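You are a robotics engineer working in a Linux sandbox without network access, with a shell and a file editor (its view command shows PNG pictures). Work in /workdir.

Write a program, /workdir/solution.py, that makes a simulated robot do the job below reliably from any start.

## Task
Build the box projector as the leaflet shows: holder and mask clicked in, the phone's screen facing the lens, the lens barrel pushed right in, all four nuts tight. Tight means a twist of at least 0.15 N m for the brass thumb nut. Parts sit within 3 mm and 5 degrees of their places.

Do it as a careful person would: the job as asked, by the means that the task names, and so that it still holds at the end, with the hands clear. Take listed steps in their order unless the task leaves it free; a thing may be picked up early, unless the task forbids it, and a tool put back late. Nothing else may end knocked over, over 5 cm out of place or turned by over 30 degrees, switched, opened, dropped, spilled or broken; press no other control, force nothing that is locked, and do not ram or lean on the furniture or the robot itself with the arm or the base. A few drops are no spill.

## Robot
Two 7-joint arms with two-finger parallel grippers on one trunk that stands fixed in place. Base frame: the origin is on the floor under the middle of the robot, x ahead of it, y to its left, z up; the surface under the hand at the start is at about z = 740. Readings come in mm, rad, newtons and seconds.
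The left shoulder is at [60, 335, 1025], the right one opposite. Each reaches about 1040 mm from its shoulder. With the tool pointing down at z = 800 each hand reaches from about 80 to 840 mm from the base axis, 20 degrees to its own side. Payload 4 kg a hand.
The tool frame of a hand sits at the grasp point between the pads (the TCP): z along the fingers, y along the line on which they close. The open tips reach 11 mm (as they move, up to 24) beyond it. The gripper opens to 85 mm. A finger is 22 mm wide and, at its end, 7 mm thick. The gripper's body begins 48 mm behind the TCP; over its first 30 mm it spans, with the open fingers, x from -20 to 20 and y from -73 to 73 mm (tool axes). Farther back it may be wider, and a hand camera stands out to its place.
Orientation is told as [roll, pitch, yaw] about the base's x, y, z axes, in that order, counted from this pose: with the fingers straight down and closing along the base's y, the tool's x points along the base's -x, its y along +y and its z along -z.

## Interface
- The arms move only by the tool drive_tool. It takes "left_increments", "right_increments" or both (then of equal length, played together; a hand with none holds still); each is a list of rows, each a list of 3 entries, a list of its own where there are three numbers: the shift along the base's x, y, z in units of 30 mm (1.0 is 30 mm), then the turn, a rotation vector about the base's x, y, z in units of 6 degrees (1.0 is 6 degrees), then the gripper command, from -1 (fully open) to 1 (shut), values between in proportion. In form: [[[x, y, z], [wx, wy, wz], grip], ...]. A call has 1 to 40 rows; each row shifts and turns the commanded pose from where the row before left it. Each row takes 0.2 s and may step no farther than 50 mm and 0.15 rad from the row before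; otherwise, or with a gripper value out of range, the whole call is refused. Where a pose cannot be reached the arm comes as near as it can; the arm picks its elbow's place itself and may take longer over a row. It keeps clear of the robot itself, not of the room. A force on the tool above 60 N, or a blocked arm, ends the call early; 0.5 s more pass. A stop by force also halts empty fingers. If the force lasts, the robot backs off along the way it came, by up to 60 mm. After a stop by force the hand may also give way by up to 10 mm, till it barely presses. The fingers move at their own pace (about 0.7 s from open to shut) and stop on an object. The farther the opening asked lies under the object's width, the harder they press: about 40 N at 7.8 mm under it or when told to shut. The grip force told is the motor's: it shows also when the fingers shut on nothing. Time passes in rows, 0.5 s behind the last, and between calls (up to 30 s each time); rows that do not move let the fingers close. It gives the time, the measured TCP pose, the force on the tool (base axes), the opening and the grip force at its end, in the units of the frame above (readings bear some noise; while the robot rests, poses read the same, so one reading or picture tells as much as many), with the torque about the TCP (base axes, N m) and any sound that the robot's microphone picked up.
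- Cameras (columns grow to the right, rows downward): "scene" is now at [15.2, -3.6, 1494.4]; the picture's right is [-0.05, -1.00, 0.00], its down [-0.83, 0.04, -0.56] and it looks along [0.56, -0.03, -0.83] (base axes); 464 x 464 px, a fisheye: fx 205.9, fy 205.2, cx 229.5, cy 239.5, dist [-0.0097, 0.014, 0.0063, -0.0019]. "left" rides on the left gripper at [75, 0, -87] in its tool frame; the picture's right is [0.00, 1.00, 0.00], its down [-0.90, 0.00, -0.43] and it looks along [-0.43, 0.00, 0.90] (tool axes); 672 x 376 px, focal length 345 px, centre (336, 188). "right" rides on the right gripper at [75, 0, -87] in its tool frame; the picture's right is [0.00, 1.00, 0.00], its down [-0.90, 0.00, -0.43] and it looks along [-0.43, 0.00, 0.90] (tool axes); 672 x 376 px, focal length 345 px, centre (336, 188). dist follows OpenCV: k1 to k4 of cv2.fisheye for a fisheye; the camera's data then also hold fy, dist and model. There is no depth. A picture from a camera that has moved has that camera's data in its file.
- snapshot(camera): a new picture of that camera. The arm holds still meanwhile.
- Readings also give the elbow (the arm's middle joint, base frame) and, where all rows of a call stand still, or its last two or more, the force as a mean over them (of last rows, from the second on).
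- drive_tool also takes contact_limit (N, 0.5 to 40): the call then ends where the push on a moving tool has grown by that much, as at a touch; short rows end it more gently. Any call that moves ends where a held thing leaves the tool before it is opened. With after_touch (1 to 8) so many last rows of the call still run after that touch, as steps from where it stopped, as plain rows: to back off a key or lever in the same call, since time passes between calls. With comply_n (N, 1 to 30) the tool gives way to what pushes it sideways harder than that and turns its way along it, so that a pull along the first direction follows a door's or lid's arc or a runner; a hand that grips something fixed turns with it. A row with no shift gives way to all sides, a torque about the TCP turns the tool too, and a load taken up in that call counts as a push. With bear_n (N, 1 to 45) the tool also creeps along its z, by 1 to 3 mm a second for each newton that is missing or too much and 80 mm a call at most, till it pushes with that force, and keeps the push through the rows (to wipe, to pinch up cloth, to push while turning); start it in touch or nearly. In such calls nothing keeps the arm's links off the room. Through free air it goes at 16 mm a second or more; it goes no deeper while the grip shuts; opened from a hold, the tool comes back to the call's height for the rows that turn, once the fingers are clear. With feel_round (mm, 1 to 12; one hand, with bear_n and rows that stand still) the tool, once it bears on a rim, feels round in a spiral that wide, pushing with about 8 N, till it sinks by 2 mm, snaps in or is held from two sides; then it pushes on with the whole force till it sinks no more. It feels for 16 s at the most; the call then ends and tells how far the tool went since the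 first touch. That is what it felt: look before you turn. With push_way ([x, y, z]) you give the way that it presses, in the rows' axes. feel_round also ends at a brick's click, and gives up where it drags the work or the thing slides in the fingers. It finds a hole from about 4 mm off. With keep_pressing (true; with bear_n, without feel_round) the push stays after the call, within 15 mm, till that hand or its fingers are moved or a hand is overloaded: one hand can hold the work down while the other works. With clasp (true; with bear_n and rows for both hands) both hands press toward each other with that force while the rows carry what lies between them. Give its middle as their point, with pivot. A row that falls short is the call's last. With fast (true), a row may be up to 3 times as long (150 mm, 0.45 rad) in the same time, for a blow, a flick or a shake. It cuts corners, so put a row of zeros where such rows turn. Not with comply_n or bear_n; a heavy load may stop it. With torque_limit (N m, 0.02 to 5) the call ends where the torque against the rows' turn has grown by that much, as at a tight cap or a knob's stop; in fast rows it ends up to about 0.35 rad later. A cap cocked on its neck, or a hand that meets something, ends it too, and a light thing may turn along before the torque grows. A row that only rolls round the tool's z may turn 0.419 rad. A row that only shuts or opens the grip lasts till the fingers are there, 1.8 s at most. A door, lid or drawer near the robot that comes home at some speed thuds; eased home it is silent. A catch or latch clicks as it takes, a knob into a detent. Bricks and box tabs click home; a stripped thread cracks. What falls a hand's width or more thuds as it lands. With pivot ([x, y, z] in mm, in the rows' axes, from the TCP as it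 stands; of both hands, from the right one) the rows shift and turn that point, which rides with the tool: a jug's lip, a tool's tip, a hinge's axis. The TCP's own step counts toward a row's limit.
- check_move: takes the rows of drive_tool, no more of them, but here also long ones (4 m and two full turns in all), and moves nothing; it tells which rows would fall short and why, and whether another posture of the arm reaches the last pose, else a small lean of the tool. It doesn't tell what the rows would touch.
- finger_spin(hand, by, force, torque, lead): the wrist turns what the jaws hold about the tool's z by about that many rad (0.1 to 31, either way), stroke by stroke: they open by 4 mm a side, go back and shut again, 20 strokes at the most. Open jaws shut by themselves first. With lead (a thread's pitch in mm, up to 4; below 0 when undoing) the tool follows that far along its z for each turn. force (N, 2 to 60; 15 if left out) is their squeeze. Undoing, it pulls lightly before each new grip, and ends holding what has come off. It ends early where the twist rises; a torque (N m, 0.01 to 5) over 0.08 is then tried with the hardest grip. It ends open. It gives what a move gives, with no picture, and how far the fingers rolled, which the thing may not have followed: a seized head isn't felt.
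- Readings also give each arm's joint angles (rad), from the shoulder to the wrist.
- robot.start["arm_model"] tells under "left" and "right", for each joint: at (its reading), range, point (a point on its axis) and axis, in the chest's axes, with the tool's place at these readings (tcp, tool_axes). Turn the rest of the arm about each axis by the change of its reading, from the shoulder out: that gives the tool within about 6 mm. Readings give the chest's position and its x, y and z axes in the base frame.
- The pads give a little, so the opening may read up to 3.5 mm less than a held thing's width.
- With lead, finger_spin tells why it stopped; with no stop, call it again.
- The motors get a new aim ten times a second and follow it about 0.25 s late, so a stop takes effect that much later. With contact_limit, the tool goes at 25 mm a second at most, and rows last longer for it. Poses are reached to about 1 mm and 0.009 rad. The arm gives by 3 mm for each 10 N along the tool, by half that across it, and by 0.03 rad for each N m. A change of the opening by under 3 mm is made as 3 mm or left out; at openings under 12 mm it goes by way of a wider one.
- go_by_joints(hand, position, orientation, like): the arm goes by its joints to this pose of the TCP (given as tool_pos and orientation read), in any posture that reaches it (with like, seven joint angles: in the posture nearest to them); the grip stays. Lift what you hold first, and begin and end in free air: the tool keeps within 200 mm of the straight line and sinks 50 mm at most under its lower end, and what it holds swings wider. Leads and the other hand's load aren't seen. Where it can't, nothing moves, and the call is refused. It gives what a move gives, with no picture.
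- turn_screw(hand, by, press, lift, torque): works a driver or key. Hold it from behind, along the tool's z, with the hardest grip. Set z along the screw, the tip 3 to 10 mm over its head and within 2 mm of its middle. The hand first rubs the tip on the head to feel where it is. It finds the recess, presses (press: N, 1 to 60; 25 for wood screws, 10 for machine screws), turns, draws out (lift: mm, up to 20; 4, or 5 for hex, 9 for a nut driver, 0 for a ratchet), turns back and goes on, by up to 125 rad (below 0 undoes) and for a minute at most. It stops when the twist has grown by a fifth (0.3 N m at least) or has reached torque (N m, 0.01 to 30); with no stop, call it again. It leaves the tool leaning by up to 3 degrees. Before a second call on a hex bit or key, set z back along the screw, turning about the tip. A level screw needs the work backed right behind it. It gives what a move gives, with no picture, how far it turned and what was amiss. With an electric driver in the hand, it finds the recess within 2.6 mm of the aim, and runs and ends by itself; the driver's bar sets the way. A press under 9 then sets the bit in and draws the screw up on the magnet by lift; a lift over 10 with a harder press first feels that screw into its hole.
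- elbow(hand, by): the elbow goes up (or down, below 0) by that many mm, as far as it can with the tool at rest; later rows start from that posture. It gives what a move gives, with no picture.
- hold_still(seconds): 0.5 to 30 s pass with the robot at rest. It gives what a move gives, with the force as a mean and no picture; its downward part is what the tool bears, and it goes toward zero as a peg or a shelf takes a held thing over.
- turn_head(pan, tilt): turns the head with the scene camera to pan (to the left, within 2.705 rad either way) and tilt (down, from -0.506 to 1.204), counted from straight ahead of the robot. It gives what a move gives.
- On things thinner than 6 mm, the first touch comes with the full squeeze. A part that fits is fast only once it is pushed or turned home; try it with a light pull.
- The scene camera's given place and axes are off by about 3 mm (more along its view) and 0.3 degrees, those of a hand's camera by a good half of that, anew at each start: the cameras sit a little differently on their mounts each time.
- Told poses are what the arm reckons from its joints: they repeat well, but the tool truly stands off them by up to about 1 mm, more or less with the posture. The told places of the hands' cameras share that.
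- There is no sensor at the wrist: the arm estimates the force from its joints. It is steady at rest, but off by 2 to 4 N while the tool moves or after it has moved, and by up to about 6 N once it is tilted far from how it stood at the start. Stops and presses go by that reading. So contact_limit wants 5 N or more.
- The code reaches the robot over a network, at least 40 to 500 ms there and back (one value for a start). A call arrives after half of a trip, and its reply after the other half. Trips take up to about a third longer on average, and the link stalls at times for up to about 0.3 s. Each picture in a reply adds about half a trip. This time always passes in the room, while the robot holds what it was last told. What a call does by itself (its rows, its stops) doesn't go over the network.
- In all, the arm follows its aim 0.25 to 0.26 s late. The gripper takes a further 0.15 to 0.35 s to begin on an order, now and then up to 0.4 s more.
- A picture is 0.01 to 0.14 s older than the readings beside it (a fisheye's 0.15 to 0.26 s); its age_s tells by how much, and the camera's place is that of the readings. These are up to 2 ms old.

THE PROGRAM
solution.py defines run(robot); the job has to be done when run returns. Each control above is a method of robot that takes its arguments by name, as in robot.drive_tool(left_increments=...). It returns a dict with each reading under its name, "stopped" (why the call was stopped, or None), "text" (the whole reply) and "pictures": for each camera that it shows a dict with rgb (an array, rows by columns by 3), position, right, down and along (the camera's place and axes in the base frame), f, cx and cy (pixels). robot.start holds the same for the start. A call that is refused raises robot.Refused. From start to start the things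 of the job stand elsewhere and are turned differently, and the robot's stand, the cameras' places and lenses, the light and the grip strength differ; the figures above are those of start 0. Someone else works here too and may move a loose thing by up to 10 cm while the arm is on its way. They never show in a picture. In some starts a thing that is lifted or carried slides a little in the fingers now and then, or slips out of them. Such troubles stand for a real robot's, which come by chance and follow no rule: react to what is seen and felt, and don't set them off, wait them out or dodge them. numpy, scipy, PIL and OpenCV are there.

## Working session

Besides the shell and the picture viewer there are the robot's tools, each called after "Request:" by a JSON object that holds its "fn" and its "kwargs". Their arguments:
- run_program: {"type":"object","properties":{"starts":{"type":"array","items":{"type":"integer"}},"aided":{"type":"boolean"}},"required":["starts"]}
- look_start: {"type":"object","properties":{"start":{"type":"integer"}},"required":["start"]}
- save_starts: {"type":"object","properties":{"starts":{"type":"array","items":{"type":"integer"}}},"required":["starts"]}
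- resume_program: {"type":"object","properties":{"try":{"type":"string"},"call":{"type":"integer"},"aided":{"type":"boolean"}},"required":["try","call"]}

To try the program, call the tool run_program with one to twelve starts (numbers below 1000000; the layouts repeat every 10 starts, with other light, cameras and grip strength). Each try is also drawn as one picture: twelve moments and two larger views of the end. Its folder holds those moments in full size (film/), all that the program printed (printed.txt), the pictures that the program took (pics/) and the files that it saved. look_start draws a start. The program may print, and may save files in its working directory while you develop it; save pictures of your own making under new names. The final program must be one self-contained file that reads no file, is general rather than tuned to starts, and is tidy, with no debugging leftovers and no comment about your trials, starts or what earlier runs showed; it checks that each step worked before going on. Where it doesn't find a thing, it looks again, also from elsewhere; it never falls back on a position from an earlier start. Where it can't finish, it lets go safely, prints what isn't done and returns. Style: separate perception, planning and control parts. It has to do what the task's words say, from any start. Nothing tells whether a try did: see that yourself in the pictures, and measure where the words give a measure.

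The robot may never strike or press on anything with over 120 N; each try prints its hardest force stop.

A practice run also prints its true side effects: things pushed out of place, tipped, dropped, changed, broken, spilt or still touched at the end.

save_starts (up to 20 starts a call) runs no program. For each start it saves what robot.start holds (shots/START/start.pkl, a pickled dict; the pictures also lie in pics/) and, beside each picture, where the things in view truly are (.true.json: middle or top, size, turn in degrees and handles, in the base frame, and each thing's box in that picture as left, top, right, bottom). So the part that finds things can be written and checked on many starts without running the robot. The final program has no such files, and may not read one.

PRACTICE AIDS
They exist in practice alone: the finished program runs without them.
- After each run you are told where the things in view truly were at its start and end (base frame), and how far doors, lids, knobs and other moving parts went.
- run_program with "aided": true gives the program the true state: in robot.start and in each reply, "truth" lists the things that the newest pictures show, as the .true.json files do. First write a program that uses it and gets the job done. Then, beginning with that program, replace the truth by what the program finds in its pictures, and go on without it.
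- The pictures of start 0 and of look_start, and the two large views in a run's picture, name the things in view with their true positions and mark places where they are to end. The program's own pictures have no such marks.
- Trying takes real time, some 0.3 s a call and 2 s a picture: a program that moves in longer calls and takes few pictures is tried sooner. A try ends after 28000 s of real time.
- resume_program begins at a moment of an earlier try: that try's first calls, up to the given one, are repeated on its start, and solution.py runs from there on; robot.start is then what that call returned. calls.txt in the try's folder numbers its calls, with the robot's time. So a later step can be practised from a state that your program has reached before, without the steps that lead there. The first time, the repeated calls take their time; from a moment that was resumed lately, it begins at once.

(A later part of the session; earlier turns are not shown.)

```bash
cd /workdir/dev; cat s6_job.py
```

```text
@dataclass(eq=False)
class Part:
    """pushes: how often it has been put into its seat."""
    kind: Kind
    pose: np.ndarray
    seated: bool = False
    pushes: int = 0

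    @property
    def solid(self):
        return Solid(self.kind.shape.boxes, self.pose)


class Workplace:
    """The two arms, what they know of the table, and how they look it over.
    lost: parts as they were last known; refuted: those of them that a close look did not show."""

    BASE_HEIGHT = 761.0
    AREA = box((-595, 595), (-365, 215), 0)

    def __init__(self, robot):
        self.link = Link(robot)
        self.arms = self.left, self.right = [Arm(self.link, side) for side in ("left", "right")]
        self.base = Solid(BASE.boxes, np.eye(4))
        self.fixtures = [self.base, *fixtures()]
        self.parts, self.lost, self.refuted = [], [], []
        self.random = np.random.default_rng(0)

    def other(self, arm):
        return self.right if arm is self.left else self.left

    def solids(self, without=None, give=0.0):
        """All that is known to be on the table. give: how far loose parts may be brushed aside."""
        parts = [part for part in self.parts if part is not without]
        return self.fixtures + [Solid(part.kind.shape.boxes + give * (not part.seated) * np.array([[1], [-1]]), part.pose) for part in parts]

    def lose(self, part):
        if part in self.parts:
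            self.parts.remove(part)
            self.lost.append(part)

    def travel(self, arm, poses, load=(), without=None):
        """Through free air, high enough to pass over things that are not known yet."""
        unknown = Solid([box(3000, 3000, (TABLE_TOP, 75))], np.eye(4))
        arm.travel(poses, [arm.hand, *load], [*self.solids(without), unknown], self.other(arm))

    def rise(self, arm):
        """Takes an empty hand out to free air."""
        if arm.hand.corners(arm.tool)[:, 2].min() < SAFE_HEIGHT - 5:
            other = self.other(arm)
            way = empty_way(arm.joints, arm.tool, round(arm.opening), [*self.solids(), Solid(other.hand.boxes, other.tool)])[1]
            if not way:
                clear = shifted(arm.tool, -30 * arm.tool[:3, 2])
                way = [arm.tool, clear, shifted(clear, max(SAFE_HEIGHT - arm.hand.corners(clear)[:, 2].min(), 0) * Z)]
            arm.drive(way[1:], 12)

    def park(self, arm):
        """Takes the hand out to its own side, open."""
        aside = inverse(arm.joints.frame) @ pose_of((380, 560 if arm is self.left else -560, 1060), tool_axes(180, 0))
        if apart(arm.tool, aside)[0] > 10:
            self.rise(arm)
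            arm.open_wide()
            self.travel(arm, [aside])

    def make_room(self, arm):
        """Gets the arm ready to go anywhere. If it is in the other one's way, it is parked first."""
        self.rise(arm)
        try:
            self.park(self.other(arm))
        except Trouble:
            self.park(arm)
            self.park(self.other(arm))

    def watch(self, arm, carry, part):
        """Brings the free hand's camera to bear on the seat."""
        other = self.other(arm)
        for pose in lookouts(other.joints, arm.joints, carry, self.solids(part))[:6]:
            try:
                note("watch", pose[:3, 3], heading_of(pose[:3, 0]))  #DEV
                return self.travel(other, [pose])
            except Trouble:
                continue

    def tour(self, arm, poses):
        """Views from those of the poses that the arm can get to."""
        self.make_room(arm)
        arm.open_wide()
        views = []
        for pose in poses:
            try:
                self.travel(arm, [pose])
            except Trouble as trouble:
                note("view skipped", pose[:3, 3], trouble)  #DEV
                continue
            views.append(arm.look())
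        return views

    def base_sightings(self):
        for arm in self.arms:
            yield arm.look()
        for arm, x, y in ((self.left, 560, 100), (self.left, 420, 250), (self.right, 560, -150), (self.right, 420, -300)):
            self.park(self.other(arm))
            self.travel(arm, [viewpoint((x, y, self.BASE_HEIGHT), 430, 180, 0)])
            yield arm.look()

    def get_bearings(self):
        """Finds the base plate, and measures each arm and its camera against it. Returns the views taken."""
        sightings = (find_base(view, self.BASE_HEIGHT) for view in self.base_sightings())
        base = next((pose for pose in sightings if pose is not None), None)
        if base is None:
            raise Trouble("the base plate is not found")
        for arm in self.arms:
            arm.joints.frame = pose_of(base[:3, 3], turn(Z, heading_of(base[:3, 0])))
        taken = []
        for arm, flank in ((self.left, 0), (self.right, 180)):
            stations = ((300, 270, 0), (280, flank, 25), (290, 90, 45), (260, 90, 15), (300, 270, 15))
            views = self.tour(arm, [viewpoint(np.zeros(3), *station) for station in stations])
            arm.mount, plate = calibrate(views)
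            note("calibrated", arm.side, difference(arm.mount, arm.told_mount), difference(plate, np.eye(4)))  #DEV
            arm.joints.frame = arm.joints.frame @ plate
            for view in views:
                view.mount, view.tool = arm.mount, inverse(plate) @ view.tool
            arm.wood = wood_colour(views)
            for view in views:
                view.wood = arm.wood
            taken += views
        return taken

    def anchor(self, arm, view, screens):
        """Takes the arm's small errors in this posture, and any shift of the base plate, out of its frame."""
        screens = [solid for solid in screens if solid is not self.base]
        fit = refine(BASE, np.eye(4), [view], (1.5, 1.5, 0.7, 0.05, 0.05, 0.2), screens, spans=(5, 3, 2, 2))
        note("  anchor", arm.side, difference(fit.pose, np.eye(4)), "q %.2f" % fit.quality, fit.count)  #DEV
        if fit.quality > 0.5 and fit.count > 20:
            view.tool = inverse(fit.pose) @ view.tool
            arm.joints.frame = arm.joints.frame @ fit.pose

    def look_at_box(self, arm, part, hold=None):
        """Views of a part at the box from the working hand and from the waiting one, and what may hide it."""
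        other = self.other(arm)
        views = [arm.look(), other.look()]
        if hold is not None:
            part.pose = arm.tool @ inverse(hold)
        screens = self.solids(part)
        self.anchor(arm, views[0], [*screens, part.solid])
        self.anchor(other, views[1], [*screens, part.solid, Solid(arm.hand.boxes, arm.tool)])
        views[1].blocked.append(Solid(arm.hand.boxes, arm.tool))
        return views, screens

    def missing(self, kind):
        return kind.count - sum(part.kind is kind for part in self.parts)

    def rounds(self, near):
        """Ever wider rounds of views, each with the area to be searched."""
        def overhead(arm, places):
            return self.tour(arm, [viewpoint((x, y, 0), 350, 90, 25) for x, y in places])

        if near is not None:
            x, y = np.clip(near[:2], (-400, -200), (400, 60))
            arm = self.left if x < 0 else self.right
            views = overhead(arm, [(x - 90, y - 70), (x + 90, y - 70), (x + 90, y + 30), (x - 90, y + 30)])
            views += self.tour(arm, [viewpoint((x, y, 0), 320, 270, 0)])
            yield views, box(around(x, 480), (y - 240, min(y + 240, self.AREA[1, 1])), 0)
        views = overhead(self.right, [(150, 100), (350, 100), (350, -100), (150, -130)])
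        views += overhead(self.left, [(-120, 90), (-260, 60), (-400, 90), (-420, -130), (-270, -170), (-120, -130)])
        yield views, self.AREA
        views = overhead(self.left, [(0, -40), (0, -240), (-250, -260), (-500, -220), (-520, 0), (-330, -30)])
        views += overhead(self.right, [(250, -250), (480, -220), (500, 20), (250, 0)])
        yield views, self.AREA

    def check_racks(self, views):
        """Takes in those of the missing parts that stand in their racks."""
        free = [(kind, rack) for kind in KINDS for rack in kind.racks
                if self.missing(kind) and all(apart(part.pose, rack)[0] > 10 for part in self.parts)]
        for kind, rack in free:
            screens = self.solids() + [Solid(other.shape.boxes, pose) for other, pose in free if pose is not rack]
            fits = [keep_level(kind, pose, views, screens) for pose in (rack, turned(rack, turn(Z, 180)))]
            fit = max(fits, key=lambda fit: fit.quality + 0.1 * (fit is fits[0]))
            note("rack", kind.name, [round(f.quality, 2) for f in fits], fit.count, difference(fit.pose, rack))  #DEV
            if fit.quality > 0.6 and self.missing(kind):
                self.parts.append(Part(kind, fit.pose))

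    def look_for(self, kind, views, area):
        """Takes in the missing parts of a kind. What a close look has refuted twice is passed over."""
        phantoms = [part for part in self.refuted if sum(apart(part.pose, other.pose)[0] < 10 for other in self.refuted) > 1]
        things = [part.solid for part in self.parts + phantoms]
        hints = [part.pose for part in self.lost if part.kind is kind][-2:]
        poses = detect(kind, self.missing(kind), views, self.fixtures, things, area, hints, self.random)
        self.parts += [Part(kind, pose) for pose in poses]

    def take_inventory(self, views, area):
        """Strikes out loose parts that are no longer where they were, and looks for the missing ones."""
        for part in [part for part in self.parts if not part.seated]:
            fit = find_again(part.kind, part.pose, views, self.solids(part))
            if fit.count > 150 and fit.quality < 0.3:
                note("gone", part.kind.name, part.pose[:3, 3], fit.quality, fit.count)  #DEV
                self.lose(part)
        self.check_racks(views)
        for kind in KINDS:
            if self.missing(kind):
                self.look_for(kind, views, area)

    def survey(self, kinds, near=None, views=()):
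        """Looks for the missing parts of these kinds, first near a place if one is given."""
        views = list(views)
        for more, area in self.rounds(near):
            views += more
            self.take_inventory(views, area)
            if not any(map(self.missing, kinds)):
                return
        self.refuted.clear()


class Handling:
    """One part in one hand, from the grasp to the release."""

    TORQUE = 0.25
    TRIALS = np.array([(0, 0), (0, 0), (1.3, 0), (-1.3, 0), (0, 1.3), (0, -1.3), (1.5, 1.5), (-1.5, -1.5), (1.5, -1.5), (-1.5, 1.5)])

    def __init__(self, workplace, part, carry):
        self.workplace, self.part, self.kind = workplace, part, part.kind
        self.arm = next(arm for arm in workplace.arms if arm.joints is carry.arm)
        self.carry = carry
        self.grasp, self.pick, self.place, self.seat = carry.grasp, carry.pick, carry.place, carry.seat
        self.hold = carry.grasp.hold
        self.held = self.handed_over = self.sighted = False

    @property
    def pose(self):
        return self.arm.tool @ inverse(self.hold)

    @property
    def height(self):
        """How far the part is from home, along the way in."""
        return (self.pose - self.place.pose)[:3, 3] @ self.seat.way

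    def tool_at(self, height, offset=(0, 0)):
        way = self.seat.way
        return shifted(self.place.pose, height * way + offset[0] * np.cross(Y, way) + offset[1] * Y) @ self.hold

    def check_grip(self):
        if not self.arm.holds(self.grasp.width):
            raise Gone(f"the {self.kind.name} is not in the fingers")

    def shut(self):
        """A plate that is held by its edges gets half the squeeze."""
        self.arm.jaws(self.grasp.width - 4.5 if self.grasp.edgewise else 0)

    def take(self):
        """Looks at the part twice on the way down, unless the box hides it, and grasps it."""
        workplace, arm, part, pick = self.workplace, self.arm, self.part, self.pick
        workplace.make_room(arm)
        arm.jaws(pick.opening)
        workplace.travel(arm, pick.empty[::-1] + pick.laden[1:])
        tool, clear, _ = pick.empty
        planned, correction, views = part.pose, np.eye(4), []
        for share in (1.0, 0.4):
            if not arm.drive([correction @ shifted(tool, share * (clear - tool)[:3, 3])], 12, contact_limit=10):
                raise Trouble(f"the hand met something over the {self.kind.name}")
            views.append(arm.look())
            fit = find_again(self.kind, part.pose, views, workplace.solids(part))
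            note("approach", self.kind.name, difference(fit.pose, planned), "q %.2f" % fit.quality, fit.count, truth_error(self.kind, fit.pose, arm))  #DEV
            if fit.count <= 40:
                continue
            if fit.quality < (0.22 if self.kind.racked(fit.pose) else 0.4):
                workplace.lose(part)
                workplace.refuted.append(part)
                raise Trouble(f"the {self.kind.name} is no longer in its place")
            part.pose = self.kind.nearest_alike(fit.pose, planned)
            correction = part.pose @ inverse(planned)
            if max(apart(part.pose, planned)) > 8:
                if fit.quality < 0.62:
                    workplace.lose(part)
                raise Gone(f"the {self.kind.name} lies otherwise than it seemed")
        arm.aim = arm.told
        if not arm.feel(correction @ shifted(tool, 2.5 * self.grasp.edgewise * tool[:3, 2])):
            raise Trouble(f"the hand met something at the {self.kind.name}")
        self.shut()
        self.held = True
        self.check_grip()
        self.hold = inverse(correction @ pick.pose) @ arm.tool

    def take_over(self, giver):
        """Grasps the part while the other hand holds it out."""
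        arm = self.arm
        arm.jaws(self.pick.opening)
        self.workplace.travel(arm, self.pick.empty[::-1])
        giver.sight()
        tool = self.part.pose @ self.hold
        if arm.feel(shifted(tool, -70 * tool[:3, 2])) and arm.feel(tool):
            self.shut()
        if not arm.holds(self.grasp.width):
            arm.jaws(self.pick.opening)
            arm.drive([shifted(arm.tool, -70 * tool[:3, 2])], 12)
            raise Trouble(f"the {self.kind.name} could not be handed over")
        self.held = self.handed_over = True
        self.hold = inverse(self.part.pose) @ arm.tool

    def stays_in_seat(self):
        """Whether the part was grasped in its seat. If so, it is pushed home from there."""
        if not self.seat.holds(self.pose):
            return False
        self.place = self.carry.place = dataclasses.replace(self.pick, pose=self.kind.nearest_alike(self.seat.pose, self.pose))
        return True

    def lift(self):
        correction = self.arm.tool @ inverse(self.pick.laden[0])
        if not self.arm.drive([correction @ self.pick.laden[1]], 8, contact_limit=20):
            raise Trouble(f"the {self.kind.name} does not come free")
        self.arm.drive([correction @ self.pick.laden[2]])
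        self.check_grip()

    def bring(self):
        """Carries the part to the free air over its seat."""
        load = [Solid(self.kind.shape.boxes, inverse(self.hold))]
        self.workplace.travel(self.arm, self.place.laden[::-1] + self.place.empty[1:], load, self.part)
        self.part.pose = self.pose
        self.check_grip()

    def sight(self):
        """Measures how the part sits in the hand."""
        self.check_grip()
        self.hold = between_pads(self.hold, self.grasp.hold)
        views, screens = self.workplace.look_at_box(self.arm, self.part, self.hold)
        fit = find_in_hand(self.kind, self.pose, self.arm.tool, views, screens)
        note("sight", self.kind.name, "slid", difference(fit.pose, self.pose), "off", difference(fit.pose, self.place.pose), "q %.2f" % fit.quality, fit.count, truth_error(self.kind, fit.pose, self.arm))  #DEV
        if not self.sighted:
            self.check_way_round(fit, views, screens)
        if fit.quality < 0.35:
            raise Trouble(f"the {self.kind.name} is not seen in the hand")
        self.part.pose, self.hold, self.sighted = fit.pose, inverse(fit.pose) @ self.arm.tool, True

    def check_way_round(self, fit, views, screens):
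        fingers = Solid(finger_boxes(round(self.grasp.width)), self.arm.tool)
        pose = other_way_round(self.kind, self.pose, fit, fingers, views, screens)
        if pose is not None:
            flip = inverse(self.pose) @ pose
            self.hold, self.pick.pose = inverse(flip) @ self.hold, self.pick.pose @ flip
            raise Gone(f"the {self.kind.name} is another way round than it seemed")

    def in_line(self):
        change = difference(self.pose, self.place.pose)
        return np.linalg.norm(np.cross(change[:3], self.seat.way)) < 3.2 and np.linalg.norm(change[3:]) < 3

    def line_up(self, offset):
        """Brings the part just over the mouth of its seat."""
        for _ in range(4):
            self.sight()
            shift, angle = apart(self.arm.tool, self.tool_at(self.seat.depth + 5, offset))
            self.arm.aim = self.arm.told
            if shift < 3 and angle < 1:
                break
            self.arm.feel(self.tool_at(self.seat.depth + 5, offset), 10)
        in_hand = inverse(self.hold)
        if self.seat.thread and (abs(in_hand[0, 3]) > 2.2 or abs(in_hand[0, 2]) > 0.1):
            raise Gone("the nut sits askew in the fingers")
        self.arm.move(self.tool_at(self.seat.depth + 2, offset), step=5)

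    def slide(self, height, offset, limit, step):
        self.arm.feel(self.tool_at(height, offset), limit, step)
        note("  slide to", height, "at", difference(self.pose, self.place.pose), "F", self.arm.read("contact_force"))  #DEV
        self.check_grip()
        return self.height < height + 2.2

    def enter(self, offset):
        """Slides the part in for as long as it should go freely."""
        seat = self.seat
        if seat.depth - seat.snap - seat.thread < 5:
            return True
        if not self.slide(seat.depth - 5, offset, 10, 1.5):
            return False
        if seat.depth < 20:
            return True
        self.sight()
        return self.in_line() and self.height < seat.depth - 2 and self.slide(7, offset, 10, 5)

    def push_home(self, offset):
        """Pushes with the seat's force, and again harder if the part stands proud or has not clicked."""
        seat, link = self.seat, self.workplace.link
        for force, slack in ((seat.force, 1.6), (1.3 * seat.force, 2.4)):
            self.slide(seat.thread - 3 - 0.6 * force, offset, force, 1.5)
            if seat.pocket and self.height < 7:
                self.arm.feel_round(-seat.way, force)
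                note("  felt round", difference(self.pose, self.place.pose))  #DEV
            if seat.snap and link.clicked:
                return True
            self.sight()
            if not self.in_line() or self.height > seat.depth - 1 + seat.thread:
                break
            if not seat.snap and self.height < seat.thread + slack:
                return True
        return False

    def draw_out(self, clearance):
        if not self.arm.feel(shifted(self.arm.tool, max(self.seat.depth + clearance - self.height, 4) * self.seat.way), 15):
            raise Trouble(f"the {self.kind.name} is stuck")

    def insert(self):
        """Puts the part in; if it does not go, draws it out and tries a little to one side."""
        if self.seat.thread and self.height < self.seat.thread + 1.5:
            return
        for trial, offset in enumerate(self.TRIALS):
            if trial > 0 or self.height > self.seat.depth + 4:
                self.line_up(offset)
            if (self.height < self.seat.depth - 5 or self.enter(offset)) and self.push_home(offset):
                return
            note("RETRY")  #DEV
            self.draw_out(7)
        raise Trouble(f"the {self.kind.name} does not go in")

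    def set_down(self):
        self.arm.feel(self.tool_at(10), 10)
        self.arm.feel(self.tool_at(-8), 6, 1.5)
        self.check_grip()
        if self.height > 4:
            raise Trouble(f"the {self.kind.name} met something on its way down")

    def tighten(self):
        """Spins a nut until it is seen to be down and has withstood the torque twice."""
        arm, proofs = self.arm, 0
        self.held = False
        for _ in range(9):
            if dev_ladder(self): return  #DEV
            tight = arm.spin(self.TORQUE)
            views, screens = self.workplace.look_at_box(arm, self.part)
            fit = locate(self.kind.shape, self.part.pose, views, (1, 1, 3, 0.5, 0.5, 0.1), screens, reach=4)
            change = difference(fit.pose, self.place.pose)
            note("spun", tight, change, "q %.2f" % fit.quality, "tool", arm.tool[:3, 3], truth_error(self.kind, fit.pose, arm))  #DEV
            if fit.quality < 0.35 or np.linalg.norm(change[:2]) > 3.5:
                self.workplace.lose(self.part)
                raise Gone("the nut is off its rod")
            self.part.pose = shifted(self.place.pose, np.clip(change[2], 0, self.seat.thread) * Z)
            proofs += tight and change[2] < 2
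            if proofs == 2:
                return
            upright = tool_axes(heading_of(-arm.tool[:3, 0]), 0)
            arm.aim = arm.told
            arm.move(pose_of((self.part.pose @ self.grasp.hold)[:3, 3] - Z, upright), step=5)
        if proofs == 0:
            raise Trouble("the nut does not get tight")

    def release(self):
        """Opens, and draws the hand back to where it can see the part."""
        arm = self.arm
        if self.held:
            self.part.pose = self.pose
            arm.jaws(self.place.opening)
            self.held = False
        tool, clear, _ = self.place.empty
        arm.move(shifted(arm.tool, (clear - tool)[:3, 3]), step=12)

    def is_home(self):
        """Whether the part is seen in its seat. Each further push home makes up for some doubt in the pictures."""
        views, screens = self.workplace.look_at_box(self.arm, self.part)
        fit = find_seated(self.kind, self.place.pose, views, screens)
        shift, angle = apart(fit.pose, self.place.pose)
        note("HOME", self.kind.name, difference(fit.pose, self.place.pose), "q %.2f" % fit.quality, fit.count, truth_error(self.kind, self.place.pose, self.arm))  #DEV
        doubt = min(self.part.pushes, 2)
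        home = fit.quality > 0.4 - 0.07 * doubt and shift < 2.8 + 0.7 * doubt and angle < 4.5 + doubt
        home = home or bool(DEV.get('aided') and self.seat.thread)  #DEV
        self.part.pose = self.place.pose if home else fit.pose
        self.part.pushes += 1
        return home

    def put_back(self):
        """After a trouble: returns a part that is still in the hand to where it was taken from."""
        arm, seat = self.arm, self.seat
        if apart(self.pose, self.pick.pose)[0] > 10:
            if seat is not None and seat.height_of(self.pose) < seat.depth + 10:
                self.draw_out(14)
            lowest = apply(self.pose, self.kind.shape.corners)[:, 2].min()
            arm.feel(shifted(arm.tool, max(SAFE_HEIGHT - lowest, 0) * Z), 20)
            self.place, self.seat = self.pick, Seat(self.kind, self.pick.pose)
            self.workplace.park(self.workplace.other(arm))
            self.bring()
            self.set_down()
        self.place = self.pick
        self.release()

    def let_go(self):
        """Opens the hand; a part that is still in it is first lowered onto what lies below."""
        arm = self.arm
        if arm.holds(self.grasp.width):
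            arm.feel(shifted(arm.tool, (TABLE_TOP - self.pose[2, 3]) * Z), 6, 3)
        self.part.pose, self.held = self.pose, False
        arm.jaws(min(max(self.pick.opening, arm.opening + 8), FULL_OPENING))
        self.workplace.lose(self.part)


class Builder:
    """Goes through the leaflet, and deals with what goes wrong."""

    ATTEMPTS = 12

    def __init__(self, robot):
        self.workplace = Workplace(robot)
        self.left_to_do = list(LEAFLET)
        self.handling = None

    def choose(self, seat):
        """A loose part for the seat, and the first carry on its way there."""
        workplace = self.workplace
        arms = [arm.joints for arm in workplace.arms]
        dev_choose(workplace, seat)  #DEV
        loose = [part for part in workplace.parts if part.kind is seat.kind and not part.seated]
        for give, plan in itertools.product((0, 5), (best_carry, plan_regrasp, plan_handover, plan_clearing)):
            options = [(part, plan(arms, part.pose, seat, workplace.solids(part, give))) for part in loose]
            options = [option for option in options if option[1] is not None]
            if options:
                return min(options, key=lambda option: option[1].cost)
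        for part in loose:
            workplace.lose(part)
        raise Trouble(f"no way to bring a {seat.kind.name} to its place" if loose else f"no {seat.kind.name} is found")

    def fetch(self, part, carry, seat):
        """Takes the part, hands it over if need be, and brings it over the place where it is to be left."""
        first = self.handling = Handling(self.workplace, part, carry)
        note("CARRY", seat.kind.name, first.arm.side, part.pose[:3, 3], "->", first.place.pose[:3, 3], "cost %.1f" % carry.cost, carry.grasp.width, "onward" if carry.onward else "")  #DEV
        first.take()
        if carry.seat is seat and first.stays_in_seat():
            return
        first.lift()
        dev_drop(self, "lift")  #DEV
        first.bring()
        dev_drop(self, "hover")  #DEV
        if carry.onward is not None:
            second = Handling(self.workplace, part, carry.onward)
            second.take_over(first)
            self.handling = second
            first.release()
            self.workplace.park(first.arm)
            second.bring()

    def leave(self, seat):
        """Puts the fetched part into its seat, or down at a stop on the way there. True if it is home."""
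        handling, part = self.handling, self.handling.part
        if handling.seat is not seat:
            handling.set_down()
            handling.release()
            part.pose = laid_flat(part.kind.shape, part.pose)
            return False
        self.workplace.watch(handling.arm, handling.carry, part)
        if seat.way @ Z < 0.5 and seat.height_of(handling.pose) > seat.depth:
            handling.arm.feel(handling.place.laden[1], 10)
        handling.insert()
        if seat.thread:
            handling.tighten()
        handling.release()
        part.seated = handling.is_home()
        return part.seated

    def recover(self, trouble):
        """Frees the hand safely."""
        handling, arm = self.handling, self.handling.arm
        arm.wait()
        arm.aim = arm.told
        holding = handling.held and arm.holds(handling.grasp.width)
        if not isinstance(trouble, Gone) and holding == handling.held:
            arm.joints.shunned.append((handling.place if holding else handling.pick).empty[0])
        if holding and not handling.handed_over:
            with contextlib.suppress(Trouble):
                handling.put_back()
        if handling.held:
            handling.let_go()
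        self.workplace.rise(arm)
        if not isinstance(trouble, Gone):
            with contextlib.suppress(Trouble):
                self.workplace.park(arm)

    def fill(self, seat):
        near, self.workplace.link.clicked = None, False
        for _ in range(self.ATTEMPTS):
            self.handling = None
            try:
                if self.workplace.missing(seat.kind):
                    self.workplace.survey([seat.kind], near)
                self.fetch(*self.choose(seat), seat)
                if self.leave(seat):
                    return
            except Trouble as trouble:
                note("TROUBLE", trouble)  #DEV
                print(f"Trying again: {trouble}.")
                near = self.handling and self.handling.part.pose[:3, 3]
                if self.handling:
                    self.recover(trouble)
        raise Trouble(f"the {seat.kind.name} could not be fitted")

    def build(self):
        self.workplace.survey(KINDS, views=self.workplace.get_bearings())
        while self.left_to_do:
            self.fill(self.left_to_do[0])
            self.left_to_do.pop(0)

    def clear_hands(self):
        for arm in self.workplace.arms:
            try:
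                self.workplace.make_room(self.workplace.other(arm))
            except Trouble as trouble:
                print(f"The {arm.side} hand stays where it is: {trouble}.")


def run(robot):
    dev_start(robot)  #DEV
    builder = Builder(robot)
    try:
        builder.build()
        print("The projector is built.")
    except Trouble as trouble:
        print(f"Stopped: {trouble}. Not done: {', '.join(seat.kind.name for seat in builder.left_to_do)}.")
    builder.clear_hands()
    note("END real", time.time() - DEV["t0"])  #DEV
```

```bash
cd /workdir/dev; cat s4_planning.py
```

```text
# ======================================================================================
# Planning (in the frame of the base plate)
# ======================================================================================

SAFE_HEIGHT = 114.0
LEAST_GAP = 1.2
ARMS_APART = 110.0


class Kinematics:
    """An arm's joints. frame: the pose of the base plate as this arm reckons it; shunned: tool poses that have failed."""

    EASY = np.array([-0.4, 0.55, -1.0, 1.45, 0.45, 1.45, 0.0])
    ELBOWS = (-1.0, -0.6, -1.4, -0.2, 0.3)
    WRIST = 309.6
    LONGEST = 733.0

    def __init__(self, model, chest, tool):
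        self.frame = np.eye(4)
        self.shunned = []
        self.zero, self.limits, self.tool = np.array(model["at"]), np.array(model["range"]), tool
        self.points = apply(chest, model["point"])
        self.axes = unit(np.array(model["axis"]) @ chest[:3, :3].T)
        self.twists = np.zeros((7, 4, 4))
        self.twists[:, :3, :3] = np.cross(np.eye(3), self.axes[:, None])
        self.twists[:, :3, 3] = np.cross(self.points, self.axes)

    @property
    def shoulder(self):
        return apply(inverse(self.frame), self.points[1])

    def links(self, angles):
        change = (angles - self.zero)[..., None, None]
        turns = np.eye(4) + np.sin(change) * self.twists + (1 - np.cos(change)) * (self.twists @ self.twists)
        return np.stack(list(itertools.accumulate(turns.swapaxes(0, 1), np.matmul, initial=np.tile(inverse(self.frame), (len(angles), 1, 1)))), 1)

    def forward(self, angles):
        return self.links(np.atleast_2d(angles))[:, -1] @ self.tool

    def skeleton(self, angles):
        """Points along the upper arm and the forearm, for all the postures."""
        links = self.links(np.atleast_2d(angles))
        shoulder, elbow, wrist = (links[:, k, :3] @ np.r_[self.points[k], 1] for k in (1, 3, 5))
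        return np.r_[np.linspace(shoulder, elbow, 9), np.linspace(elbow, wrist, 8)].reshape(-1, 3)

    def solve(self, poses, seeds):
        """Joint angles for the poses, with the third joint as in the seeds; NaN where there are none."""
        angles = seeds.copy()
        marks = np.array([[0, 0, 0, 1], [0, 0, -self.WRIST, 1]]).T
        wanted, free = (poses @ marks)[:, :3].swapaxes(1, 2), [0, 1, 3, 4, 5]
        for _ in range(30):
            links = self.links(angles)
            now = (links[:, -1] @ self.tool @ marks)[:, :3].swapaxes(1, 2)
            error = (wanted - now).reshape(-1, 6, 1)
            if np.abs(error).max() < 0.05:
                break
            axes = (links[:, :7, :3, :3] @ self.axes[..., None])[:, free][..., 0]
            points = ((links[:, :7, :3, :3] @ self.points[..., None])[..., 0] + links[:, :7, :3, 3])[:, free]
            slopes = np.cross(axes[:, :, None], now[:, None] - points[:, :, None]).reshape(-1, 5, 6)
            step = np.linalg.solve(slopes @ slopes.swapaxes(1, 2) + 60 * np.eye(5), slopes @ error)[..., 0]
            angles[:, free] += step / np.maximum(np.abs(step).max(1, keepdims=True) / 0.4, 1)
            angles[:, 3] = np.maximum(angles[:, 3], 0.05)
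        rest = (self.forward(angles).swapaxes(1, 2) @ poses)[:, :2, 0]
        angles[:, 6] += np.arctan2(rest[:, 1], rest[:, 0]) * np.sign(self.axes[6] @ self.tool[:3, 2])
        angles = (angles + np.pi) % (2 * np.pi) - np.pi
        angles[np.abs(error).max((1, 2)) > 0.5] = np.nan
        return angles

    def strain(self, angles):
        """How awkward each posture is; infinite at a joint's end."""
        room = np.minimum(angles - self.limits[:, 0], self.limits[:, 1] - angles)
        strain = (np.maximum(0.4 - room, 0) ** 2).sum(-1) / 0.15 ** 2 + 0.15 * ((angles - self.EASY) ** 2).sum(-1)
        return np.where(room.min(-1) > 0.08, strain, np.inf)

    def posture(self, poses):
        """The strain and the joint angles of the easiest way to pass through all the poses without a flip."""
        seeds = np.tile(self.EASY, (len(self.ELBOWS), len(poses), 1))
        seeds[..., 2] = np.array(self.ELBOWS)[:, None]
        angles = self.solve(np.tile(poses, (len(seeds), 1, 1)), seeds.reshape(-1, 7)).reshape(seeds.shape)
        strain = np.where(np.ptp(angles, axis=1).max(1) < 1.6, self.strain(angles).max(1), np.inf)
        return strain.min(), angles[strain.argmin()]

    def span(self, poses):
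        """From the shoulder to the wrist."""
        return np.linalg.norm(poses[..., :3, 3] - self.WRIST * poses[..., :3, 2] - self.shoulder, axis=-1)

    def rough_cost(self, poses, tilt_limit):
        """A quick judgement of tool poses: upright, camera on top and well within reach is best."""
        tilt = np.degrees(np.arccos(np.clip(-poses[..., 2, 2], -1, 1)))
        span = self.span(poses)
        cost = (tilt / 25) ** 2 + 2 * np.maximum(-poses[..., 2, 0], 0) + (np.maximum(span - 660, 0) / 35) ** 2
        for failed in self.shunned:
            near = np.linalg.norm(poses[..., :3, 3] - failed[:3, 3], axis=-1) < 40
            cost = cost + 6 * near * ((poses[..., :3, :3] * failed[:3, :3]).sum((-1, -2)) > 2.9)
        return np.where((tilt <= tilt_limit) & (span < self.LONGEST) & (span > 290), cost, np.inf)


@dataclass(eq=False)
class Grasp:
    """hold: the tool's pose in the part's frame."""
    hold: np.ndarray
    width: float
    cost: float
    edgewise: bool


@functools.cache
def grasps_of(kind):
    grasps = []
    for grip in kind.grips:
        closing = np.eye(3)[grip.axis]
        first = -Z if grip.axis != 2 else X
        for sign, angle, bite in itertools.product((1, -1), np.arange(0, 360, 7.5), grip.bites):
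            fingers = turn(closing, angle) @ first
            axes = np.column_stack([np.cross(sign * closing, fingers), sign * closing, fingers])
            hold = pose_of(grip.point + fingers * (bite - tip_reach(grip.width)), axes)
            if hand_solid(round(grip.width) + 4).gap(Solid(kind.shape.boxes, np.eye(4)), hold[None]) > 1.5:
                grasps.append(Grasp(hold, grip.width, grip.cost + 0.3 * (max(grip.bites) - bite), grip.edgewise))
    return grasps


@functools.cache
def hand_solid(opening):
    return Solid(hand_boxes(opening), np.eye(4))


def crowding(solids, poses, obstacles, least=LEAST_GAP):
    """The cost of carrying solids through tool poses close to the obstacles; infinite if they would touch."""
    cost = 0.0
    for obstacle in obstacles:
        gap = min(solid.gap(obstacle, poses, 9.0) for solid in solids)
        if gap < least:
            return np.inf
        cost += ((9.0 - gap) / 4) ** 2
    return cost


def way_out(arm, tool, steps, hand, load, obstacles):
    """The cost and poses of a way to free air. It begins with one of the steps, on which the load may rub."""
    inward = unit((arm.shoulder - tool[:3, 3]) * (1, 1, 0))
    for rank, step in enumerate(steps):
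        clear = shifted(tool, step)
        cost = rank + crowding([hand], along([tool, clear]), obstacles) if arm.span(clear) < arm.LONGEST else np.inf
        rise = max(SAFE_HEIGHT - min(solid.corners(clear)[:, 2].min() for solid in (hand, *load)), 0)
        for back in (0, 20, 50, 100) if cost < np.inf else ():
            top = shifted(clear, rise * Z + back * inward)
            if arm.span(top) < max(arm.span(clear), arm.LONGEST - 15):
                more = crowding([hand, *load], along([clear, top], 12), obstacles)
                if more < np.inf:
                    return cost + 0.3 * more + back / 50, [tool, clear, top]
    return np.inf, []


def empty_way(arm, tool, opening, obstacles):
    fingers = tool[:3, 2]
    return way_out(arm, tool, (-70 * fingers, 45 * Z - 25 * fingers, 70 * Z, -35 * fingers), hand_solid(opening), [], obstacles)


@dataclass
class Station:
    """Where a hand takes or leaves a part, with its ways from there to free air, empty and laden."""
    cost: float
    pose: np.ndarray = None
    opening: float = 0.0
    empty: list = None
    laden: list = None


def station(arm, kind, grasp, pose, steps, margins, obstacles):
    tool = pose @ grasp.hold
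    shut = hand_solid(round(grasp.width))
    if crowding([shut], tool[None], obstacles) == np.inf:
        return Station(np.inf)
    best = Station(np.inf)
    for margin in margins:
        opening = min(round(grasp.width + margin), FULL_OPENING)
        cost, way = empty_way(arm, tool, opening, [*obstacles, Solid(kind.shape.boxes, pose)])
        if cost < best.cost:
            best = Station(cost, pose, opening, way)
    if best.cost < np.inf:
        cost, best.laden = way_out(arm, tool, steps, shut, [Solid(kind.shape.boxes, inverse(grasp.hold))], obstacles)
        best.cost += cost
    if best.cost < np.inf:
        best.cost += arm.posture(np.array(best.empty + best.laden[1:]))[0]
    return best


@dataclass
class Carry:
    """One pick and place. It ends in a seat, or in the air, where the other hand takes over with its onward carry."""
    cost: float
    arm: Kinematics
    grasp: Grasp
    pick: Station
    place: Station
    seat: Seat = None
    onward: "Carry" = None


class Stations:
    """The poses in which a part could be taken or left, judged for each grasp only when asked for."""

    def __init__(self, arm, kind, poses, extra, steps, tilt, margins, obstacles):
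        self.grasps = grasps_of(kind)
        self.judge = lambda g, k: station(arm, kind, self.grasps[g], poses[k], steps, margins, obstacles)
        holds = np.array([grasp.hold for grasp in self.grasps])
        self.rough = arm.rough_cost(poses[None] @ holds[:, None], tilt) + extra

    def best(self, g, limit, tries=8):
        best = Station(np.inf)
        for rank, k in enumerate(np.argsort(self.rough[g])):
            if self.rough[g, k] >= min(best.cost, limit) or rank >= tries and best.cost < limit:
                break
            found = self.judge(g, k)
            found.cost += self.rough[g, k]
            best = min(best, found, key=lambda s: s.cost)
        return best

    def cheapest(self, count, limit=60.0):
        """So many grasps that work, each with its best station."""
        order = np.argsort([grasp.cost + rough.min() for grasp, rough in zip(self.grasps, self.rough)])
        options = ((self.grasps[g], self.best(g, limit)) for g in order)
        return list(itertools.islice((option for option in options if option[1].cost < limit), count))


def pick_stations(arm, kind, pose, obstacles):
    """At a cost, the closing jaws may lean a part toward the arm, which brings it within reach."""
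    across = np.cross(Z, arm.shoulder - pose[:3, 3]) @ pose[:3, :3]
    hinge = pose[:3, np.abs(across).argmax()] * np.sign(across[np.abs(across).argmax()])
    if kind.racked(pose):
        foot = np.r_[pose[:2, 3], apply(pose, kind.shape.corners)[:, 2].min()]
        leaned = {0: pose, 3: turned(pose, turn(hinge, 2), foot)}
    else:
        leaned = {0: pose, 6: turned(pose, turn(hinge, 5)), 14: turned(pose, turn(hinge, 10))}
    poses = np.vstack([kind.alike(pose) for pose in leaned.values()])
    extra = np.repeat(list(leaned), len(kind.symmetries))
    return Stations(arm, kind, poses, extra, freeing_steps(kind, pose), 75, (24, 16, 10), obstacles)


def place_stations(arm, seat, obstacles):
    poses = seat.kind.alike(seat.pose)
    return Stations(arm, seat.kind, poses, 0.0, [(seat.depth + 14) * seat.way], seat.tilt, (16, 10), obstacles)


def best_carry(arms, pose, seat, obstacles, limit=60.0, good=1.5):
    """The cheapest way for one of the arms to bring a part from its pose to the seat, or None."""
    kind = seat.kind
    grasps = grasps_of(kind)
    own = np.array([grasp.cost for grasp in grasps])
    options = []
    for arm in arms:
        picks, places = pick_stations(arm, kind, pose, obstacles), place_stations(arm, seat, obstacles)
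        bounds = own + picks.rough.min(1) + places.rough.min(1)
        options += [(bounds[g], g, arm, picks, places) for g in np.nonzero(bounds < limit)[0]]
    best, left = None, 12
    for bound, g, arm, picks, places in sorted(options, key=lambda option: option[0]):
        if bound + good * (best is not None) >= limit or left == 0:
            break
        left -= best is not None
        pick = picks.best(g, limit - own[g] - places.rough[g].min())
        place = places.best(g, limit - own[g] - pick.cost)
        if own[g] + pick.cost + place.cost < limit:
            limit = own[g] + pick.cost + place.cost
            best = Carry(limit, arm, grasps[g], pick, place, seat)
    return best


def resting_seats(kind, rest, obstacles):
    """Free spots on the table in front of the base plate, where both arms reach."""
    lowest = (corners_of(kind.shape.boxes) @ rest.T)[:, 2].min()
    radius = np.linalg.norm(corners_of(kind.shape.boxes) @ rest.T * (1, 1, 0), axis=1).max()
    room = Solid([box(2 * radius + 70, 2 * radius + 70, (TABLE_TOP + 4, 100))], np.eye(4))
    spots = [(x, -145 - radius - back, 0) for back in (0, 60) for x in (0, -90, 90, -180, 180)]
    spots = [spot for spot in spots if all(room.gap(o, pose_of(spot)[None]) > 0 for o in obstacles)]
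    return [Seat(kind, pose_of((*spot[:2], TABLE_TOP - lowest), turn(Z, yaw) @ rest)) for spot in spots[:2] for yaw in (0, 90, 45, 135)]


def plan_regrasp(arms, pose, seat, obstacles, rests=None):
    """The first of the carries that lead to the seat by way of new grasps on the table, or None."""
    rests = seat.kind.rests if rests is None else rests
    for rank, rest in enumerate(rests):
        for stop in resting_seats(seat.kind, rest, obstacles):
            first = best_carry(arms, pose, stop, obstacles)
            if first and (best_carry(arms, stop.pose, seat, obstacles) or plan_regrasp(arms, stop.pose, seat, obstacles, rests[:rank])):
                return first
    return None


def plan_clearing(arms, pose, seat, obstacles):
    """A carry that only brings the part out onto the free table, where more grasps are possible; or None."""
    stops = resting_seats(seat.kind, laid_flat(seat.kind.shape, pose)[:3, :3], obstacles)
    return next(filter(None, (best_carry(arms, pose, stop, obstacles) for stop in stops)), None)


def in_the_air(grasp, pose):
    """The station at which a hand gives or takes a part in free air. It comes from the side, where its camera sees a plate's face."""
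    tool = pose @ grasp.hold
    clear = shifted(tool, -70 * tool[:3, 2])
    beside = shifted(clear, math.copysign(60, tool[2, 1]) * tool[:3, 1] - 20 * tool[:3, 2])
    return Station(0.0, pose, min(round(grasp.width + 24), FULL_OPENING), [tool, clear, beside], [tool] * 3)


def meeting(kind, giver, given, taker, taken):
    """The stations of both hands for a handover between these grasps, in front of the base plate; or None."""
    def clash(pose, count):
        stations = [in_the_air(grasp, pose) for grasp in (given, taken)]
        return any(crowding([hand_solid(moving.opening)], along(moving.empty[:count]), [Solid(hand_boxes(still.opening), still.empty[0])], 7) == np.inf
                   for still, moving in (stations, stations[::-1]))

    if clash(np.eye(4), 2):
        return None
    line = (taken.hold - given.hold) @ (0, 0, -Kinematics.WRIST, 1)
    onto = Rotation.align_vectors([taker.shoulder - giver.shoulder], [line[:3]])[0].as_matrix()
    spot = np.r_[(taker.shoulder + giver.shoulder)[0] / 2, -150, SAFE_HEIGHT + max(np.linalg.norm(kind.shape.corners, axis=1).max(), 100)]
    poses = np.array([pose_of(spot, turn(Z, yaw) @ turn(X, roll) @ onto) for yaw in (0, -30, 30) for roll in range(0, 360, 15)])
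    costs = giver.rough_cost(poses @ given.hold, 100) + taker.rough_cost(poses @ taken.hold, 100)
    for pose in poses[np.argsort(costs)[:min(8, np.isfinite(costs).sum())]]:
        stations = [in_the_air(grasp, pose) for grasp in (given, taken)]
        if all(arm.posture(np.array(station.empty))[0] < 8 for arm, station in zip((giver, taker), stations)) and not clash(pose, 3):
            return stations
    return None


def plan_handover(arms, pose, seat, obstacles):
    """A carry for one arm from the pose to the other hand, with that hand's onward carry to the seat; or None."""
    kind, options = seat.kind, []
    for giver, taker in itertools.permutations(arms):
        picks = pick_stations(giver, kind, pose, obstacles).cheapest(16)
        places = place_stations(taker, seat, obstacles).cheapest(30) if picks else []
        options += [(given.cost + pick.cost + taken.cost + place.cost, giver, given, pick, taker, taken, place)
                    for given, pick in picks for taken, place in places]
    for cost, giver, given, pick, taker, taken, place in sorted(options, key=lambda option: option[0]):
        for same in kind.alike(np.eye(4)):
            turned_grasp = dataclasses.replace(taken, hold=same @ taken.hold)
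            stations = meeting(kind, giver, given, taker, turned_grasp)
            if stations is not None:
                place = dataclasses.replace(place, pose=place.pose @ inverse(same))
                return Carry(cost, giver, given, pick, stations[0], onward=Carry(cost, taker, turned_grasp, stations[1], place, seat))
    return None


def joint_route(arm, start, end, solids, obstacles, other_skeleton):
    """Postures to go through, from start to end, such that the solids on the tool and the two arms keep clear."""
    least = min(ARMS_APART, cdist(arm.skeleton(start), other_skeleton).min() - 5)

    def drawn_back(share, straight, up, inward):
        angles = start + share * (end - start)
        pose, first, last = arm.forward(np.array([angles, start, end]))
        place = (first + share * (last - first) if straight else pose)[:3, 3]
        place = place + up * Z + inward * unit((arm.shoulder - place) * (1, 1, 0))
        return arm.solve(pose_of(place, pose[:3, :3])[None], angles[None])[0]

    def passable(a, b):
        postures = np.linspace(a, b, 5 + int(np.abs(b - a).max() / 0.05))
        poses = arm.forward(postures)
        places = poses[:, :3, 3]
        bow = np.linalg.norm(places - np.linspace(places[0], places[-1], len(places)), axis=1).max()
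        return (bow < 160 and places[:, 2].min() > places[[0, -1], 2].min() - 35
                and crowding(solids, poses, obstacles, 8.9) < np.inf and cdist(arm.skeleton(postures), other_skeleton).min() > least)

    detours = ((0, 0), (50, 0), (100, 0), (30, 90), (160, 0), (100, 100), (50, 180))
    bowed = itertools.product([False], ((0.5,), (0.25, 0.75), (0,), (1,), (0, 0.5, 1)), detours)
    for straight, shares, detour in [(False, (), ()), *bowed, *itertools.product([True], (np.arange(1, 4) / 4, np.arange(9) / 8), detours)]:
        stops = [start, *(drawn_back(share, straight, *detour) for share in shares), end]
        if np.isfinite(stops).all() and all(passable(a, b) for a, b in zip(stops, stops[1:])):
            return stops[1:]
    raise Trouble("no free way for the arm")


def viewpoint(target, distance, heading, tilt):
    """The tool pose from which the camera looks at the target; it stands out from the hand toward the heading."""
    axes = tool_axes(heading + 180, tilt)
    return pose_of(target - axes @ (CAMERA_AT + distance * CAMERA_ALONG), axes)


def sight_of(shape, pose, eye, screens):
    """How well an eye tells shifts of the shape: the information that its edges give, as a 3 x 3 matrix."""
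    edges = shape.edges_from(apply(inverse(pose), eye))
    points = apply(pose, edges[:, :3])
    seen = ~np.any([solid.hides(points, eye) for solid in (Solid(shape.boxes, pose), *screens)], axis=0)
    rays = points[seen] - eye
    normals = np.cross(edges[seen, 3:6] @ pose[:3, :3].T, unit(rays))
    weights = np.linalg.norm(normals, axis=1) ** 2 / (1 + seen.sum() / 100)
    return (normals.T * weights * (300 / np.linalg.norm(rays, axis=1)) ** 2) @ normals


def lookouts(arm, worker, carry, obstacles):
    """Poses for the free hand, the best first: they show what the working hand's camera cannot tell."""
    shape, place, hand = carry.seat.kind.shape, carry.place, hand_solid(FULL_OPENING)
    busy = hand_solid(place.opening)
    swept = [*along(place.empty[::-1]), *along(place.laden)]
    if carry.seat.thread:
        swept += [turned(place.laden[0], turn(Z, angle)) for angle in range(0, 360, 15)]
    skeleton = worker.skeleton(worker.posture(np.array(place.empty + place.laden[1:]))[1])
    moments = []
    for working in place.laden[:2]:
        pose = working @ inverse(carry.grasp.hold)
        own = sight_of(shape, pose, apply(working, CAMERA_AT), [Solid(finger_boxes(round(carry.grasp.width)), working), *obstacles])
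        moments.append((pose, 0.05 * own + 0.5 * np.eye(3), [Solid(busy.boxes, working), *obstacles]))
    rated = []
    for distance, heading in itertools.product((320, 380), range(0, 360, 15)):
        tool = viewpoint(np.r_[place.pose[:2, 3] / 2, 70], distance, heading, -38)
        if arm.span(tool) > arm.LONGEST - 15 or crowding([hand], tool[None], obstacles, 8.9) == np.inf:
            continue
        strain, angles = arm.posture(tool[None])
        if strain == np.inf or cdist(arm.skeleton(angles), skeleton).min() < ARMS_APART + 25:
            continue
        if busy.gap(Solid(hand.boxes, tool), np.array(swept), 30.0) < 30:
            continue
        doubt = sum(np.trace(np.linalg.inv(own + sight_of(shape, pose, apply(tool, CAMERA_AT), screens))) for pose, own, screens in moments)
        rated.append((doubt * (1 + strain / 16), tool))
    return [tool for _, tool in sorted(rated, key=lambda rating: rating[0])]


def heading_of(direction):
    return math.degrees(math.atan2(direction[1], direction[0]))
```

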